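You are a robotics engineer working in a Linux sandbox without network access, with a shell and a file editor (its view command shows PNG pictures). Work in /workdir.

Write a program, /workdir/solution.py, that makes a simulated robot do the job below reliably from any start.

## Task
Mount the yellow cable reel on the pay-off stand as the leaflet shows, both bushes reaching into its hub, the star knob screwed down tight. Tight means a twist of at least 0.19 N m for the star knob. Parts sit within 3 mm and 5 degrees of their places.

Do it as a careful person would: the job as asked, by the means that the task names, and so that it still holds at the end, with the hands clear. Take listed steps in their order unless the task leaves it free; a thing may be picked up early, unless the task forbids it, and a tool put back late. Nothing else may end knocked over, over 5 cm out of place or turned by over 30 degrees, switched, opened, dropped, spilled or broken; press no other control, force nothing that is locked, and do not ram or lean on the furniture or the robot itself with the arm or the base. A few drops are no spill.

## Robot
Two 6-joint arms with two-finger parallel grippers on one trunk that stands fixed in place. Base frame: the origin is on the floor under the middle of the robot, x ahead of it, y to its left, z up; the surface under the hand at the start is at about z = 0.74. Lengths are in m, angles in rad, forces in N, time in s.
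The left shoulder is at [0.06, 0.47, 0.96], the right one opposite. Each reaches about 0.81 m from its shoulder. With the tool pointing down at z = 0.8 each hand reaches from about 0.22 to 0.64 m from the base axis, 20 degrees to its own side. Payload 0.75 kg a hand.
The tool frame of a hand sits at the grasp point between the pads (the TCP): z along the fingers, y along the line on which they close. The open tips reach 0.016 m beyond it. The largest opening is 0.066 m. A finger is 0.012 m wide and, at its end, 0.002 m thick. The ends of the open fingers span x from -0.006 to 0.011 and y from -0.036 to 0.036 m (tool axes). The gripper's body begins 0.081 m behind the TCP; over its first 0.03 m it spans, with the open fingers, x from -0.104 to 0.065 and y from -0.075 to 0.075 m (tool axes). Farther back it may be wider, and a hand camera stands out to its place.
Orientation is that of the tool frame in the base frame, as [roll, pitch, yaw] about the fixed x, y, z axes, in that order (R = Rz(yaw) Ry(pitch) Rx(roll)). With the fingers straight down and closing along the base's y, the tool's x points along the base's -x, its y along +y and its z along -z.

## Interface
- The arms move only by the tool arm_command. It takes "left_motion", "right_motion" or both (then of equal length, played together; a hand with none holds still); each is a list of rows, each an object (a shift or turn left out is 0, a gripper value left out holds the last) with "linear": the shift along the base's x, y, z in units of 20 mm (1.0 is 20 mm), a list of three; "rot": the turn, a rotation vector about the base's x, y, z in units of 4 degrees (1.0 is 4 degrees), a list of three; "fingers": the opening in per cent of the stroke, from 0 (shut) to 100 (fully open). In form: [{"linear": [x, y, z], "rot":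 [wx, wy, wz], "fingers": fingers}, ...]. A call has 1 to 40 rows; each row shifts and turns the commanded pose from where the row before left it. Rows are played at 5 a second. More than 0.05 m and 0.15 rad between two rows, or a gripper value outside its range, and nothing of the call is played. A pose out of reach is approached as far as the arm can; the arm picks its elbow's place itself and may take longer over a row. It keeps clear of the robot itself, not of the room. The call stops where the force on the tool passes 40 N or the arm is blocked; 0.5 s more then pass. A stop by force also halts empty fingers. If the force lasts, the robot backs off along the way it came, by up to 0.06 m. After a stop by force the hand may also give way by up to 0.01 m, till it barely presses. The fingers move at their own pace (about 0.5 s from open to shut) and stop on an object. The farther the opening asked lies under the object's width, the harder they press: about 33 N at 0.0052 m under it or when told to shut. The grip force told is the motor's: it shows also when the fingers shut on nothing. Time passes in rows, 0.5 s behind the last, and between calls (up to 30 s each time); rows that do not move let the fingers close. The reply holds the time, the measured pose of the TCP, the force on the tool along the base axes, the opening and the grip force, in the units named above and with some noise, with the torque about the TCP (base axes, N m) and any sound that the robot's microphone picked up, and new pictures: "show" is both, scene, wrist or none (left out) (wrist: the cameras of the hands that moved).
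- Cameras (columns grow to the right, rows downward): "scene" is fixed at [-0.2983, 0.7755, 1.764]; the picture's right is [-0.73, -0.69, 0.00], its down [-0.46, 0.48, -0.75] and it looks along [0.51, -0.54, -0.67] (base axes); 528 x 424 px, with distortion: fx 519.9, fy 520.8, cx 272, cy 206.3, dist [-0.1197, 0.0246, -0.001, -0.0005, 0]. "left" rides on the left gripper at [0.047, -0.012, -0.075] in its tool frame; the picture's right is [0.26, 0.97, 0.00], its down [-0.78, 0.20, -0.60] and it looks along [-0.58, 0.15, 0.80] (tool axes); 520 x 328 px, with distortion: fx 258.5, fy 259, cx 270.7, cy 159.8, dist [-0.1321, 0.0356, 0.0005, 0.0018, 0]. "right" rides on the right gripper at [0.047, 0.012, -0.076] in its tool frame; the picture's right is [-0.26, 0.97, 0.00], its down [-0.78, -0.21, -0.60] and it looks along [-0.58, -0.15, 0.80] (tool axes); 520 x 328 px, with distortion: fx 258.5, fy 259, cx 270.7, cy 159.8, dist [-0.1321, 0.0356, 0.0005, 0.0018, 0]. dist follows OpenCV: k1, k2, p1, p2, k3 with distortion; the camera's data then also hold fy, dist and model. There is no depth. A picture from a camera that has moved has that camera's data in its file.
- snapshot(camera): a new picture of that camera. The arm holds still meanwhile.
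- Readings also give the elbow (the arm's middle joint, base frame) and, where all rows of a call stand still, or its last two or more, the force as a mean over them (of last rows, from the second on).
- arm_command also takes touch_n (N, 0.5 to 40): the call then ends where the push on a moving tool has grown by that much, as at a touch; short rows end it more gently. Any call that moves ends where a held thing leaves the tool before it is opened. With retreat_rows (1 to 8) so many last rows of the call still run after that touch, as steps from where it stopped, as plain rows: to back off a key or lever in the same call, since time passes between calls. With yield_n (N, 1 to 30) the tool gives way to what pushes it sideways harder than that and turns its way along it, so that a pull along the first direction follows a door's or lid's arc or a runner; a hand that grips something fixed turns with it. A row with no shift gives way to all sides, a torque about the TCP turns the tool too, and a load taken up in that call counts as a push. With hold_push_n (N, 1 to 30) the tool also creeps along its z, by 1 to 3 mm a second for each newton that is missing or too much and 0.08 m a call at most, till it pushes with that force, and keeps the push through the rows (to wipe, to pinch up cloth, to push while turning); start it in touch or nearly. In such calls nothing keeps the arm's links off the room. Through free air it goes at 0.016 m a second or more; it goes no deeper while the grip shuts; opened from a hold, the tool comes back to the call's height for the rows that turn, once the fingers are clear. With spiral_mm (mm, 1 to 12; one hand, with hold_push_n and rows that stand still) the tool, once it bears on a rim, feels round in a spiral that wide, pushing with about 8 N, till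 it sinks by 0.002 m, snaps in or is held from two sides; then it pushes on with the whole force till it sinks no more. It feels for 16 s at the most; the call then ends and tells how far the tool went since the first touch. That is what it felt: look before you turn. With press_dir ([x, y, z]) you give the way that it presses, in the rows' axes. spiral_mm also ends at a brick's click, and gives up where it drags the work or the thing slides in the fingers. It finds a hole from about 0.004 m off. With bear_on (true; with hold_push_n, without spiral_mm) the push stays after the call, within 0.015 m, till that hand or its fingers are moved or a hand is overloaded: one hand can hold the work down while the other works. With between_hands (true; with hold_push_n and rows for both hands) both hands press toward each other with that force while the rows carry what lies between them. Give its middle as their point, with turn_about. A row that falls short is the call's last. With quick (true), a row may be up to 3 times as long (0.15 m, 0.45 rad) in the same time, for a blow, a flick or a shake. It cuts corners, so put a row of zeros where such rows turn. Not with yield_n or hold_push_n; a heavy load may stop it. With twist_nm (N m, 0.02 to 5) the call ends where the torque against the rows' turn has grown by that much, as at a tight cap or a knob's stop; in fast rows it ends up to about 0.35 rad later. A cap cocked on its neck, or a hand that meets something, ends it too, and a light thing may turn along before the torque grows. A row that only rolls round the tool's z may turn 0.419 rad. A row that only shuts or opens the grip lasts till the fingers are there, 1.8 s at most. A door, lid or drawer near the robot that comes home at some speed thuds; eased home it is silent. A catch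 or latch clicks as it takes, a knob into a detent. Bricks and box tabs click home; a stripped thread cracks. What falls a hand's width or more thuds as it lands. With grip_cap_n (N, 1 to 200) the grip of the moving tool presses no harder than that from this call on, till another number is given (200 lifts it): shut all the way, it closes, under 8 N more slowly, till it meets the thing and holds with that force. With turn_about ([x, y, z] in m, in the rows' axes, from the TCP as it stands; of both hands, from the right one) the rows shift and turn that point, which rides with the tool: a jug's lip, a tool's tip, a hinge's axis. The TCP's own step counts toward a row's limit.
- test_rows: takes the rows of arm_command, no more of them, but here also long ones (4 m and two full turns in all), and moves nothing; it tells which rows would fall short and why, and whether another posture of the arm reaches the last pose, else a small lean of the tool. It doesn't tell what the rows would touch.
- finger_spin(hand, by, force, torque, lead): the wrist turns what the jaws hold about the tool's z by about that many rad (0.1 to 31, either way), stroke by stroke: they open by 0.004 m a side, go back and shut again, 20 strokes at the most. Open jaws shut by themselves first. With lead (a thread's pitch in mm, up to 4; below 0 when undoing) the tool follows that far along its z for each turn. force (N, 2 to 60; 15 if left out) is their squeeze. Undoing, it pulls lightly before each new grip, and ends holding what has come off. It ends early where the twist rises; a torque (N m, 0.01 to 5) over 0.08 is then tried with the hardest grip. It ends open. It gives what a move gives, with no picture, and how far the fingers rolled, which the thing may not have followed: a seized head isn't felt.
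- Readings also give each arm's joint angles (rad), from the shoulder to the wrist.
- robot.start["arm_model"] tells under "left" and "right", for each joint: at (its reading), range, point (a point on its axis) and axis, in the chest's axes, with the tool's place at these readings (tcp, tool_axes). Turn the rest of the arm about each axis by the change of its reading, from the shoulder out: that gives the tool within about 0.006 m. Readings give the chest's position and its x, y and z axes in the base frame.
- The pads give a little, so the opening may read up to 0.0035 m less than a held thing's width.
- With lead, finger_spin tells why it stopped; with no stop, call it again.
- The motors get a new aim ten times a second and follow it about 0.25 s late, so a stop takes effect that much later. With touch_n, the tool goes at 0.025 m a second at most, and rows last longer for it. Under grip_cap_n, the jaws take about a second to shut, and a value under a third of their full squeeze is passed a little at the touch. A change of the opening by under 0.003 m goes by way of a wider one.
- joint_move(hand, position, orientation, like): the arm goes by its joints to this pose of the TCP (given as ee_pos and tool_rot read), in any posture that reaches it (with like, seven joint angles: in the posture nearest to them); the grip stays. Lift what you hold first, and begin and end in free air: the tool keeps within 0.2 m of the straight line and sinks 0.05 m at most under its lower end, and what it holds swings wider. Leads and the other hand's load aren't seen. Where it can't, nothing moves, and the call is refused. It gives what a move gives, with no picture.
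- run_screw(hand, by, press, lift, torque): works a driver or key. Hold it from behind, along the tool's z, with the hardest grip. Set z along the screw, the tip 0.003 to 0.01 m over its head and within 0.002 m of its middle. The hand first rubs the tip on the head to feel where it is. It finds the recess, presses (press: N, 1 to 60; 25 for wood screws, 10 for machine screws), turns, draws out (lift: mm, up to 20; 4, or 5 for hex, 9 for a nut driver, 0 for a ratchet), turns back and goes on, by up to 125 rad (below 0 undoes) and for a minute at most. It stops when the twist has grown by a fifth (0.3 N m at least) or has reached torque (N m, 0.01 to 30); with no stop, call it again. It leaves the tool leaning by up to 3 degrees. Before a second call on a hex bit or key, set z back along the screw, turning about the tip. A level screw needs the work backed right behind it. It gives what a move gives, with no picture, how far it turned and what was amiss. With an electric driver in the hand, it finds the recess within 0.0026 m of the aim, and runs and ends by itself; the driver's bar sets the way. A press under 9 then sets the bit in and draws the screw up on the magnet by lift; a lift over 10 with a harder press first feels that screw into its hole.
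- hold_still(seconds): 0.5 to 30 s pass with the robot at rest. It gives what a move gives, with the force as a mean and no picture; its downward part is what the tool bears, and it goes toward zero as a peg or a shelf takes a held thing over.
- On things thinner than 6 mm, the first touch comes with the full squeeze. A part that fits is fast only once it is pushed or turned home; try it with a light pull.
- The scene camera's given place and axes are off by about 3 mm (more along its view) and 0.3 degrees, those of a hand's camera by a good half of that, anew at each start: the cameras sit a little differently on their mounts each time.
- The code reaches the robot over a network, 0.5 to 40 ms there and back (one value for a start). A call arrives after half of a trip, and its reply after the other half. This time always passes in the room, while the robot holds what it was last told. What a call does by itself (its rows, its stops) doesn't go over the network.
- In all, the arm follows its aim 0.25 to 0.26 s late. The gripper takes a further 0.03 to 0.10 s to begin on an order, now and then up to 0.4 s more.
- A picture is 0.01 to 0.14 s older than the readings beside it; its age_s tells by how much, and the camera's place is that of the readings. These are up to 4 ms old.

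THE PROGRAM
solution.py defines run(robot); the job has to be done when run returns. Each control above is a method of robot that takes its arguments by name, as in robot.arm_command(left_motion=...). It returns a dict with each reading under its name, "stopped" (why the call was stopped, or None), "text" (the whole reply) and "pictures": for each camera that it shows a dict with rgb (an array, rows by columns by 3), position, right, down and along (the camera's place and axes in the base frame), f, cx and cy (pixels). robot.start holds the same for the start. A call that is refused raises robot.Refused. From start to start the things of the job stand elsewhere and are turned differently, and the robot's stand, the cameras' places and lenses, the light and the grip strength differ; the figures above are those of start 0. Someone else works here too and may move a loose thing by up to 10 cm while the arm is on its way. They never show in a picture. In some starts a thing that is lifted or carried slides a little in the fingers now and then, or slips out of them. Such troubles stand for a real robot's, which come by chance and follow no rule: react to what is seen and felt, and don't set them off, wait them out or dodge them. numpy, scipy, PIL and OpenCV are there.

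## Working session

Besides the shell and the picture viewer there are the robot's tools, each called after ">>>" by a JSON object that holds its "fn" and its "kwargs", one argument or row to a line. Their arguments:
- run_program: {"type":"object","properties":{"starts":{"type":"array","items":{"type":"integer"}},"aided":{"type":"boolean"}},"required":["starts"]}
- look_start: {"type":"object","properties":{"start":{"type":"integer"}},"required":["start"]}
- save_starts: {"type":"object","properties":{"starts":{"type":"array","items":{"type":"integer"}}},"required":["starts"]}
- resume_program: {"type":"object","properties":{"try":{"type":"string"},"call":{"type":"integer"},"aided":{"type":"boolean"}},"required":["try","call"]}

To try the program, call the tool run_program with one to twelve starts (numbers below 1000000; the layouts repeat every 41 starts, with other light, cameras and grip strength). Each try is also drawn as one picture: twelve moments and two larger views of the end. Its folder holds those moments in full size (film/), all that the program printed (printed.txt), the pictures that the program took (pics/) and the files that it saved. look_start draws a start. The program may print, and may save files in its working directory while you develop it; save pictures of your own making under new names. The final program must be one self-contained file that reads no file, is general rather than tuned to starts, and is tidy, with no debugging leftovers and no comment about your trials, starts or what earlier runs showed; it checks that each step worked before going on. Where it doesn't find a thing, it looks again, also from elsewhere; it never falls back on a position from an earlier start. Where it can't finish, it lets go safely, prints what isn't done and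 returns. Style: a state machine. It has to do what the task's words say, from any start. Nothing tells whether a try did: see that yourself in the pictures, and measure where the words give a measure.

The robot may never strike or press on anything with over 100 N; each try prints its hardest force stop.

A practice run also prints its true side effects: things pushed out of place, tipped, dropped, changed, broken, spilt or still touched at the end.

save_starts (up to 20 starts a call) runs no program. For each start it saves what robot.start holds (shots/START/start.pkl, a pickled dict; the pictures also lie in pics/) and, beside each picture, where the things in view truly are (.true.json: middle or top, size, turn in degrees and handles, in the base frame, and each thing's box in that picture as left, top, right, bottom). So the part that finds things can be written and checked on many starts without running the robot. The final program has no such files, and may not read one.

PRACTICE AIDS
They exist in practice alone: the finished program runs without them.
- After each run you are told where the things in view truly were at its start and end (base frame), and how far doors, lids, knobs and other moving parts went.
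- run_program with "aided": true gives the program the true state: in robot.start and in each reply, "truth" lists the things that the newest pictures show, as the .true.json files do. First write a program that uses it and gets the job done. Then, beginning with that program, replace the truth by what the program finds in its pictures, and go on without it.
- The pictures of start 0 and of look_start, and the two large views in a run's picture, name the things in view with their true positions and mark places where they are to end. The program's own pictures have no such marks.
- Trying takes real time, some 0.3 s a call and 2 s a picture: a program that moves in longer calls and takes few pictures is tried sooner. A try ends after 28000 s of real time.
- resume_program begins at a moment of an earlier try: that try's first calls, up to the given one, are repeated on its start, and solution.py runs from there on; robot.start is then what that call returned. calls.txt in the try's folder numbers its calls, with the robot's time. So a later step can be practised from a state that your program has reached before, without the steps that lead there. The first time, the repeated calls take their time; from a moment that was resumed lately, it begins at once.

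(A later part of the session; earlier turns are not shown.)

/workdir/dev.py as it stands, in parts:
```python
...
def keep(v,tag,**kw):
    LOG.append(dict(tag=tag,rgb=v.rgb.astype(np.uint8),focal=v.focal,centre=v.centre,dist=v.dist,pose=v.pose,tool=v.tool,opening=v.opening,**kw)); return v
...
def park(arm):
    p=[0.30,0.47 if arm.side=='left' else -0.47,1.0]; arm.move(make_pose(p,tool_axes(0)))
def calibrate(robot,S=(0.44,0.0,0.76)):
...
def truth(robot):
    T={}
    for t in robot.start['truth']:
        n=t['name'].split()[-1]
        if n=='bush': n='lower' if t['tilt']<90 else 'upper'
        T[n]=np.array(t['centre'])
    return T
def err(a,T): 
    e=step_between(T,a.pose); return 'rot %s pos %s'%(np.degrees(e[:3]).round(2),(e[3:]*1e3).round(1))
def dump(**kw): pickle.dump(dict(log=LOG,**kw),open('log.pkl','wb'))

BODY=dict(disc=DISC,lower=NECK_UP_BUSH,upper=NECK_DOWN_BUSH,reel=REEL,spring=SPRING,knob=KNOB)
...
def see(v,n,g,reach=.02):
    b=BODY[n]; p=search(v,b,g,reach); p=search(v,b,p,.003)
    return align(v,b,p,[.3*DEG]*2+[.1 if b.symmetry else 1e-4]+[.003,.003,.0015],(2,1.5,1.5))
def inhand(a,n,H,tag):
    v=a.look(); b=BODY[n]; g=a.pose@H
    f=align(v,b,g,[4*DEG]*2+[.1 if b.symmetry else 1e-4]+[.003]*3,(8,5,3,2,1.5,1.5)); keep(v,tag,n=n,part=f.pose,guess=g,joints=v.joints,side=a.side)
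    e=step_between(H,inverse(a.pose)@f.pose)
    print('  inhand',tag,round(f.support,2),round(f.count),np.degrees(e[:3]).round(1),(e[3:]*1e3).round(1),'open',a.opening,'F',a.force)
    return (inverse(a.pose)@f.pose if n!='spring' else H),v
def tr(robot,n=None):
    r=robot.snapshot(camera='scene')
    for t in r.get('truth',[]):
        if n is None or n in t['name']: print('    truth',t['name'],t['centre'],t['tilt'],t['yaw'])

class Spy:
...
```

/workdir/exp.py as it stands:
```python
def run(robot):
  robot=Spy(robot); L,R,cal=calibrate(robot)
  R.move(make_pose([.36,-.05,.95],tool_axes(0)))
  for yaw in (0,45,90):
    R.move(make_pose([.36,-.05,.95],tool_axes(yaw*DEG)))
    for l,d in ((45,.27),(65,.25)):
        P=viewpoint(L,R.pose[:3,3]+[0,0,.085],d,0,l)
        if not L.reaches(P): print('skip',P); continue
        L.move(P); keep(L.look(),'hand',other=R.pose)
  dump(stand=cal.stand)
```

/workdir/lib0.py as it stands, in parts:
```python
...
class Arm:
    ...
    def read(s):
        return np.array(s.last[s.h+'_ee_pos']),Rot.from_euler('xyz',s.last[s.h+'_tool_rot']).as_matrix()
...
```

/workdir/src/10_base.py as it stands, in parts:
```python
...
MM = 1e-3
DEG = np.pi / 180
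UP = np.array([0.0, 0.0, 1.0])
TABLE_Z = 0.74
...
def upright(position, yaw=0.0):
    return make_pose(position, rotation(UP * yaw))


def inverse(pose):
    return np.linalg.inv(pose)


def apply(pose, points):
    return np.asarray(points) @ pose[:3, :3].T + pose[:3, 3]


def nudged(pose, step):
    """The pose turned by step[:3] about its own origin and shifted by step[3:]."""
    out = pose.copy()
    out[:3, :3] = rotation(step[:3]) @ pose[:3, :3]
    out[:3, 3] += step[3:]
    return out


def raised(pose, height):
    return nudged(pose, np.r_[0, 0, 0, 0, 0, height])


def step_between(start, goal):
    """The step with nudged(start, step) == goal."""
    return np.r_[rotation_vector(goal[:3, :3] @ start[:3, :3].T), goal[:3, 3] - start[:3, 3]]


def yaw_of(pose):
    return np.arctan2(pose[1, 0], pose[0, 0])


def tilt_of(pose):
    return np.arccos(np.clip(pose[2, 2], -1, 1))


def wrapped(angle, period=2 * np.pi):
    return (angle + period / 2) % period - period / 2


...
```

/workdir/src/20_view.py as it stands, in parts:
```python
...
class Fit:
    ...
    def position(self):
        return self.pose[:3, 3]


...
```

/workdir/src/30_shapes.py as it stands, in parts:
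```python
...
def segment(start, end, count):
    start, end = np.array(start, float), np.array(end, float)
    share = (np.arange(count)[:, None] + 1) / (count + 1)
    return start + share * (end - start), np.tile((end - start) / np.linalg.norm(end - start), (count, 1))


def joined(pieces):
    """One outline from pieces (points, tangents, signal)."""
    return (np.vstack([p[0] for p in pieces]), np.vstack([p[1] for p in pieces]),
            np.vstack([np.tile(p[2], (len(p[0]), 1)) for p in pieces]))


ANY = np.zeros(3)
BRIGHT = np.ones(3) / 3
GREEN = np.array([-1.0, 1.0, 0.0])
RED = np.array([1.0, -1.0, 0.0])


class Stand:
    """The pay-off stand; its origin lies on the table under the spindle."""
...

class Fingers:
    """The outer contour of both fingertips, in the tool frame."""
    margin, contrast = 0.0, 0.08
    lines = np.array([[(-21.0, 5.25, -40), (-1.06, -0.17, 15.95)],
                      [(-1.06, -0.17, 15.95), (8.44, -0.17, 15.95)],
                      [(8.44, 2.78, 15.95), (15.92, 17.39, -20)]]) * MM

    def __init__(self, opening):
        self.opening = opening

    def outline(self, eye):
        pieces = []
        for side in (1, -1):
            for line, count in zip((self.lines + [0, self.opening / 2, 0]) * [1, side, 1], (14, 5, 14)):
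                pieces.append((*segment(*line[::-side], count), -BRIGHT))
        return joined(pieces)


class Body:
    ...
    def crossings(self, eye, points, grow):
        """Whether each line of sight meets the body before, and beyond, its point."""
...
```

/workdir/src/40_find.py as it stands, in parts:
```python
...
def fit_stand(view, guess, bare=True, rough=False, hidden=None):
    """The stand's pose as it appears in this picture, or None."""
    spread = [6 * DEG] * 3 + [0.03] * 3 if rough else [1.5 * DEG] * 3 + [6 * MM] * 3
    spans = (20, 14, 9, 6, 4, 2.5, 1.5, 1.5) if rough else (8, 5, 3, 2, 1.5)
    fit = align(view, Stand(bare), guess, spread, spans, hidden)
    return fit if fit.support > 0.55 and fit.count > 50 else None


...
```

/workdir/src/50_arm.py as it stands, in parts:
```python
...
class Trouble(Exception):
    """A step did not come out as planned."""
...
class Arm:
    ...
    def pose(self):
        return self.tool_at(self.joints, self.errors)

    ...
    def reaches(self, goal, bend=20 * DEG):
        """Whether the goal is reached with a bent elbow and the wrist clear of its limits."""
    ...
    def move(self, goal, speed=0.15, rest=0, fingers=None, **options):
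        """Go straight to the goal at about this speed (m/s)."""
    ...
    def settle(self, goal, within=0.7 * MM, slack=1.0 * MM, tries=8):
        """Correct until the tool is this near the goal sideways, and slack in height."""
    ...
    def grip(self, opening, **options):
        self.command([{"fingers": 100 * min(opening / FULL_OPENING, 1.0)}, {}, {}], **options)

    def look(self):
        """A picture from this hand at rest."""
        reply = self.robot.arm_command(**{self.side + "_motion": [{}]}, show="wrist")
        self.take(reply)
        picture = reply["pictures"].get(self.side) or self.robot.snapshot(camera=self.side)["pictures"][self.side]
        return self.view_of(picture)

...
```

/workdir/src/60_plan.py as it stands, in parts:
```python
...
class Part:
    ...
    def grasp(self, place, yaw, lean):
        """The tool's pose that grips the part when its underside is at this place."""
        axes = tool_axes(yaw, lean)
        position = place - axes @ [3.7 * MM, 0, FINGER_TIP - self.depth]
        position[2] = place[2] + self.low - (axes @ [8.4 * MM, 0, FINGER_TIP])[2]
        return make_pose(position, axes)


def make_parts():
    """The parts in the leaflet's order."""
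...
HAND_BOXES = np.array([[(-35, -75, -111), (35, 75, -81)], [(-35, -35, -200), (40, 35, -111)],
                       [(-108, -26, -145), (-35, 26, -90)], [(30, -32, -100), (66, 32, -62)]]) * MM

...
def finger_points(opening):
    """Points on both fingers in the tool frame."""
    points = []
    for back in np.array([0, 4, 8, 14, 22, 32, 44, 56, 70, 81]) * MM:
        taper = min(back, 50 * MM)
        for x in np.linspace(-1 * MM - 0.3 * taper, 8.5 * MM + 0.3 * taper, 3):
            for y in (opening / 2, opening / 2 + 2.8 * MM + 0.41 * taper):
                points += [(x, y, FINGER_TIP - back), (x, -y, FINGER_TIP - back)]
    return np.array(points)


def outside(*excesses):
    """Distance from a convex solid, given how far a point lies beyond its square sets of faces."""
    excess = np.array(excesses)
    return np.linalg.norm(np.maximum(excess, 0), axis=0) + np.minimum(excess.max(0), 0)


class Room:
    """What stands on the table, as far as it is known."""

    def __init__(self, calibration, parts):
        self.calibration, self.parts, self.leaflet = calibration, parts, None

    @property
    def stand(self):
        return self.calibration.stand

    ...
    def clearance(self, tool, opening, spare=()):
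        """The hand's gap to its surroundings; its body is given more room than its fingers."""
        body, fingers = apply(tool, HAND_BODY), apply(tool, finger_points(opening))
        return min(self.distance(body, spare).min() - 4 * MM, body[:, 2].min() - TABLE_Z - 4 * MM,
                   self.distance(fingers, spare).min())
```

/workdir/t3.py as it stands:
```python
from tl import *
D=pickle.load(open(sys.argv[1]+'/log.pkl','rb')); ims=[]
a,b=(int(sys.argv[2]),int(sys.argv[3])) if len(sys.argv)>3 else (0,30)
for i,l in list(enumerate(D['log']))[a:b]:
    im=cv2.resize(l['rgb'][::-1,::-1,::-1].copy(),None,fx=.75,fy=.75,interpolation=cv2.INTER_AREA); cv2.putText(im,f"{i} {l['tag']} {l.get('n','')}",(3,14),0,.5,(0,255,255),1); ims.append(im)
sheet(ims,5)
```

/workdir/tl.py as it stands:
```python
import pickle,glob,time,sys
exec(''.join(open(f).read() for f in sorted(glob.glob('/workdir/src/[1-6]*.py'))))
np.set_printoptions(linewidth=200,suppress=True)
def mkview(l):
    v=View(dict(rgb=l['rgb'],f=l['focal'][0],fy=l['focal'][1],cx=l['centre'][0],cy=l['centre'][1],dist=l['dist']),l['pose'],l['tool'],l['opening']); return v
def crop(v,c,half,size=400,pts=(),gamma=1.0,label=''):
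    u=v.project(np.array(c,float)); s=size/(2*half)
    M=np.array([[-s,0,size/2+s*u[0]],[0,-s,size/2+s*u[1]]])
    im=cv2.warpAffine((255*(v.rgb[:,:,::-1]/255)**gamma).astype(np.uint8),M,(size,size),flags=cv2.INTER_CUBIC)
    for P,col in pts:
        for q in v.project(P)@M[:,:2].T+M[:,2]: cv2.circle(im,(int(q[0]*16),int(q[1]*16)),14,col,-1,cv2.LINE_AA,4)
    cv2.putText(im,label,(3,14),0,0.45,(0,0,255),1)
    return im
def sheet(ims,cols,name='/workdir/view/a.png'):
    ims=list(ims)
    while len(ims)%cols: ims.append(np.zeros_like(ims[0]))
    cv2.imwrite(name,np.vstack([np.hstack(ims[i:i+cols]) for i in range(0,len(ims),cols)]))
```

>>> {"fn": "run_program", "kwargs": {
  "starts": [10],
  "aided": true
}}

```text
start 10: the program ran to its end; ended at 64 s after 37 calls; force stops 0; side effects: none; picture: runs/011_start10/film.png
truly, at the start (base frame, m): cork brake disc middle [0.466, -0.239, 0.744], turned -7.0 degrees; flanged bush middle [0.337, -0.29, 0.752], turned -123.0 degrees; yellow cable reel middle [0.476, 0.315, 0.773], turned 90.0 degrees; flanged bush middle [0.538, -0.099, 0.752], turned -101.0 degrees; brake spring middle [0.303, -0.164, 0.751], turned -86.0 degrees; star knob middle [0.392, -0.086, 0.752], turned -171.0 degrees
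truly, at the end (base frame, m): cork brake disc middle [0.466, -0.239, 0.744], turned -7.0 degrees; flanged bush middle [0.337, -0.29, 0.752], turned -123.0 degrees; yellow cable reel middle [0.476, 0.315, 0.773], turned 90.0 degrees; flanged bush middle [0.538, -0.099, 0.752], turned -101.0 degrees; brake spring middle [0.303, -0.164, 0.751], turned -86.0 degrees; star knob middle [0.392, -0.086, 0.752], turned -171.0 degrees; pay-off leaflet middle [0.702, -0.002, 0.873], turned -91.0 degrees
l 10 0.83 155 [1.51 0.18 0.09] [ 7.  -3.  -4.8] [ 0.  -0.2 -0.2  0.8 -0.9  0. ] [0.5044 0.0708]
l 0 0.93 160 [ 0.97 -1.04  0.31] [-0.6 -1.4 -0.8] [ 0.  -0.  -0.2  1.7 -1.2 -0.9] [0.5002 0.0633]
l 0 0.91 168 [-0.18  0.19  0.09] [-1.5 -0.7 -0.8] [ 0.  -0.1 -0.2  1.5 -1.  -0.7] [0.5001 0.0642]
l -5 0.97 156 [-0.   -0.54  0.01] [-0.8  0.4  0.2] [-0.  -0.1  0.2  1.5 -1.4 -0.9] [0.4996 0.0642]
l 25 0.83 139 [-0.28 -0.1  -0.11] [ 0.9 -1.  -0.1] [-0.  -0.2  0.6  1.5 -1.7 -1.3] [0.4992 0.0645]
l 0 0.94 136 [-0.02 -0.42 -0.08] [-0.7  0.6  0.3] [ 0.  -0.2  0.6  1.5 -1.7 -1.2] [0.4989 0.0646]
r 10 0.93 174 [-1.82 -0.46 -2.55] [ 7.2  4.3 -9.9] [-0.8 -0.6 -0.1  1.9 -0.3 -2.7] [0.4988 0.0661]
r 15 0.89 176 [-0.2   0.78 -0.23] [ 1.6 -3.4  1.5] [-0.5 -0.2 -0.   1.3 -1.6 -2.9] [0.5025 0.0699]
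r 15 0.81 150 [-0.36 -0.46 -0.13] [ 0.9 -0.9  1.1] [-0.3 -0.1 -0.1  1.2 -1.5 -2.4] [0.5012 0.0698]
r 10 0.9 143 [ 0.22 -0.52  0.01] [-0.5  0.  -0.7] [-0.3 -0.  -0.2  1.2 -1.4 -2.3] [0.5008 0.0695]
r 25 0.83 142 [ 0.01 -0.29 -0.17] [ 0.8  1.1 -0.3] [-0.2 -0.2  0.4  1.2 -1.8 -2.3] [0.5004 0.0693]
r 15 0.91 143 [ 0.29 -0.07  0.08] [-0.8 -0.1  0.4] [-0.3 -0.2  0.4  1.2 -1.8 -2.4] [0.5009 0.0693]
skip [[-0.2118854   0.86523672  0.4543897   0.27971412]
 [ 0.36566484  0.50136356 -0.78417077  0.09072461]
 [-0.90630779 -0.         -0.42261826  1.0363609 ]
 [ 0.          0.          0.          1.        ]]
skip [[-0.21162247  0.86559692  0.45382586  0.27978088]
 [ 0.36581706  0.50074143 -0.78449722  0.08998007]
 [-0.90630779 -0.         -0.42261826  1.03596763]
 [ 0.          0.          0.          1.        ]]
skip [[-0.21162757  0.86558994  0.45383678  0.28047647]
 [ 0.36581412  0.50075348 -0.78449091  0.0887899 ]
 [-0.90630779  0.         -0.42261826  1.04071467]
 [ 0.          0.          0.          1.        ]]
```

```bash
cd /workdir && cat > t6.py <<'E'
from tl import *
D=pickle.load(open(sys.argv[1]+'/log.pkl','rb')); ims=[]
def boxlines(b):
    P=[]
    for ax in range(3):
        for i in (0,1):
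            for j in (0,1):
                o=[k for k in range(3) if k!=ax]; p=np.zeros((25,3)); p[:,ax]=np.linspace(b[0,ax],b[1,ax],25); p[:,o[0]]=b[i,o[0]]; p[:,o[1]]=b[j,o[1]]; P.append(p)
    return np.vstack(P)
for l in D['log']:
    if l['tag']!='hand': continue
    v=mkview(l); T=l['other']
    ims.append(crop(v,apply(T,[-.01,0,-.08]),140,660,[(apply(T,boxlines(b)),c) for b,c in zip(HAND_BOXES,[(0,255,0),(255,0,0),(0,0,255),(0,255,255)])]+[(apply(T,finger_points(.066)),(255,0,255))],gamma=.55))
sheet(ims,3)
E
python t6.py runs/011_start10
```

```text
(no output)
```

View /workdir/view/a.png

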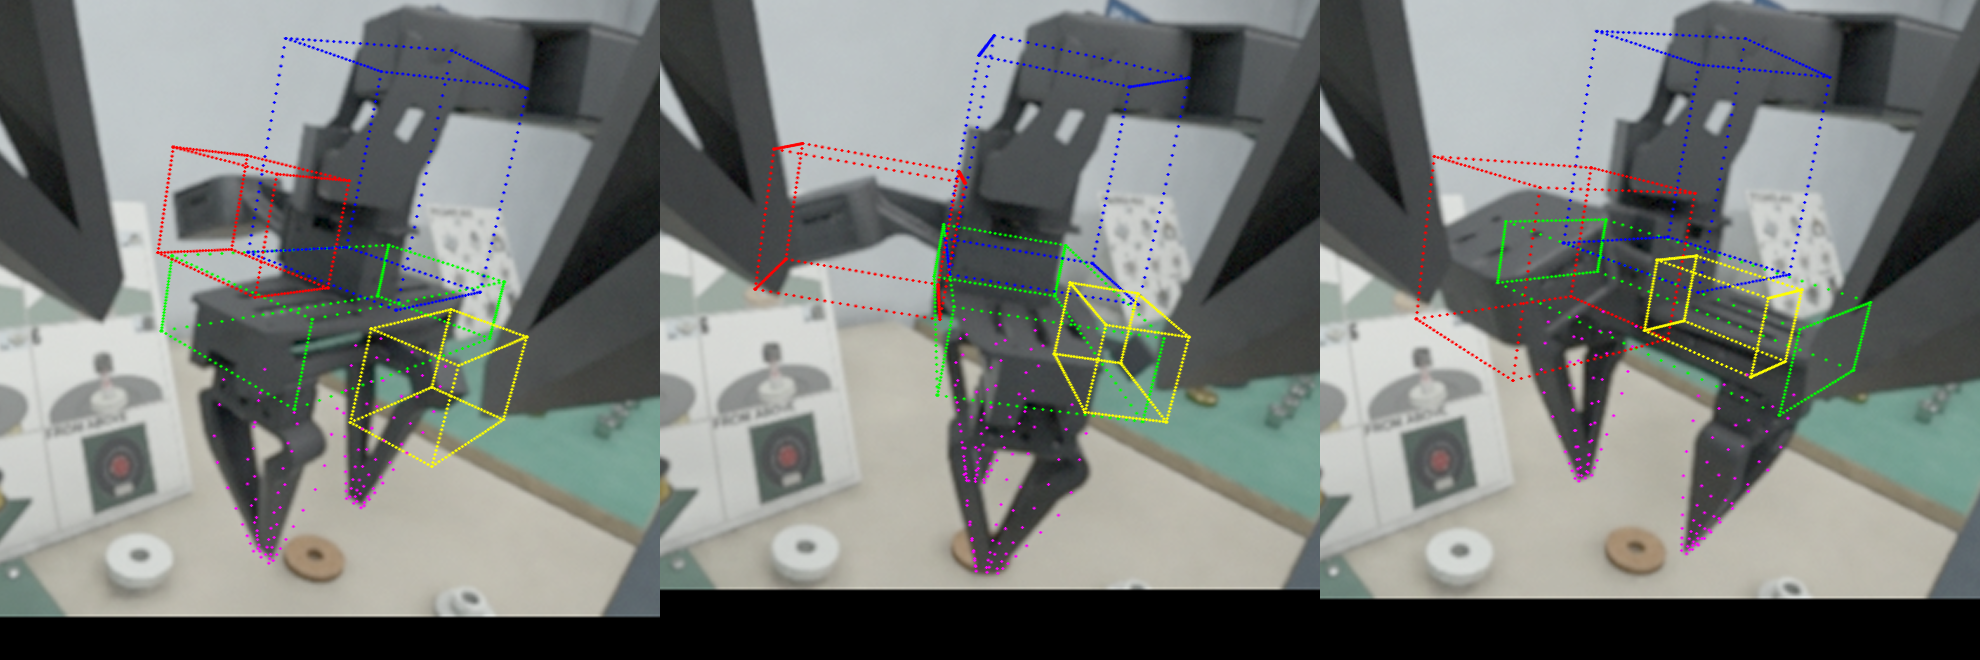

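```bash
cd /workdir && python - <<'E'
s=open('src/60_plan.py').read()
s=s.replace('(-35, 26, -90)','(-35, 26, -98)')
s=s.replace('''        taper = min(back, 50 * MM)
        for x in np.linspace(-1 * MM - 0.3 * taper, 8.5 * MM + 0.3 * taper, 3):
            for y in (opening / 2, opening / 2 + 2.8 * MM + 0.41 * taper):''','''        taper = min(back, 62 * MM)
        for x in np.linspace(-1 * MM - 0.36 * taper, 8.5 * MM + 0.43 * taper, 3):
            for y in (opening / 2, opening / 2 + 2.8 * MM + 0.43 * back):''').replace('70, 81])','70, 82, 94])')
open('src/60_plan.py','w').write(s)
E
cat > t7.py <<'E'
from tl import *
D=pickle.load(open(sys.argv[1]+'/log.pkl','rb')); ims=[]
P=upright([.702+.002,-.002,.74],-1*DEG)
for i in (0,2,4,7,10,11):
    v=mkview(D['log'][i]); pts=[]
    for t,c in ((0,(0,0,255)),(.048,(255,0,0)),(.0965,(0,160,0))):
        for y in (-.21,.21): pts.append((apply(P,segment([-.0965,y,0],[t,y,.265],30)[0]),c))
    pts.append((apply(P,segment([-.0965,-.21,0],[-.0965,.21,0],40)[0]),(255,0,255)))
    for y in (-.21,.21): pts.append((apply(P,segment([-.0965,y,0],[.0965,y,0],20)[0]),(255,0,255)))
    ims.append(crop(v,apply(v.pose,[0,0,1]),260,640,pts)[100:520])
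sheet(ims,3)
E
python t7.py runs/011_start10
```

```text
(no output)
```

View /workdir/view/a.png

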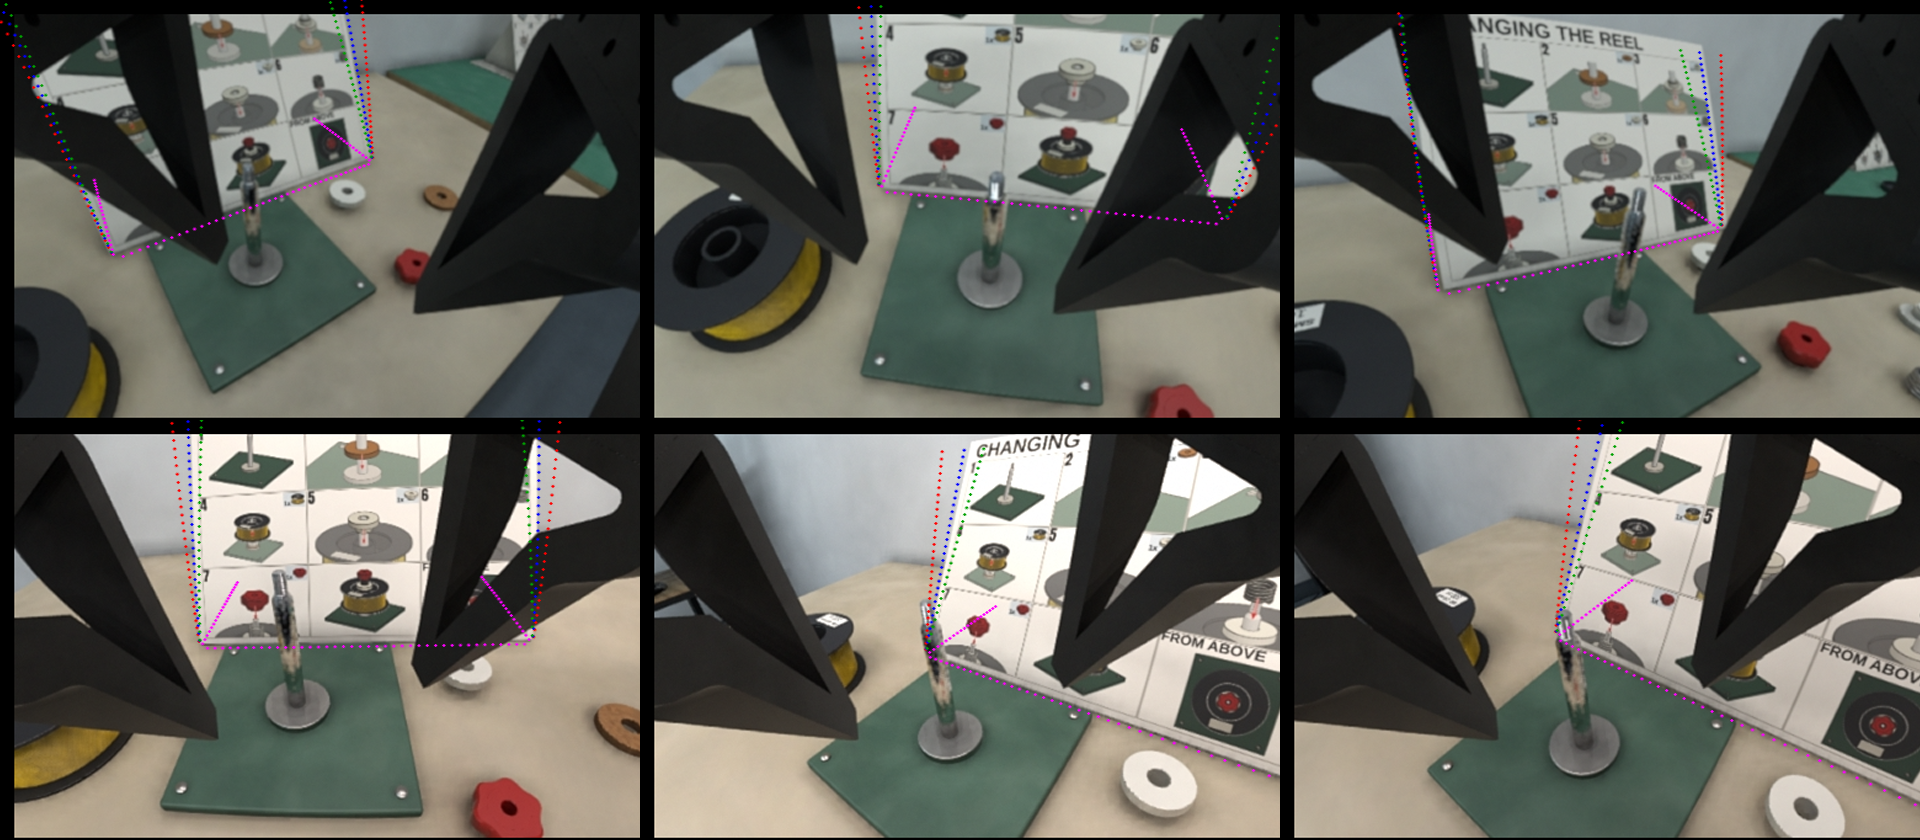

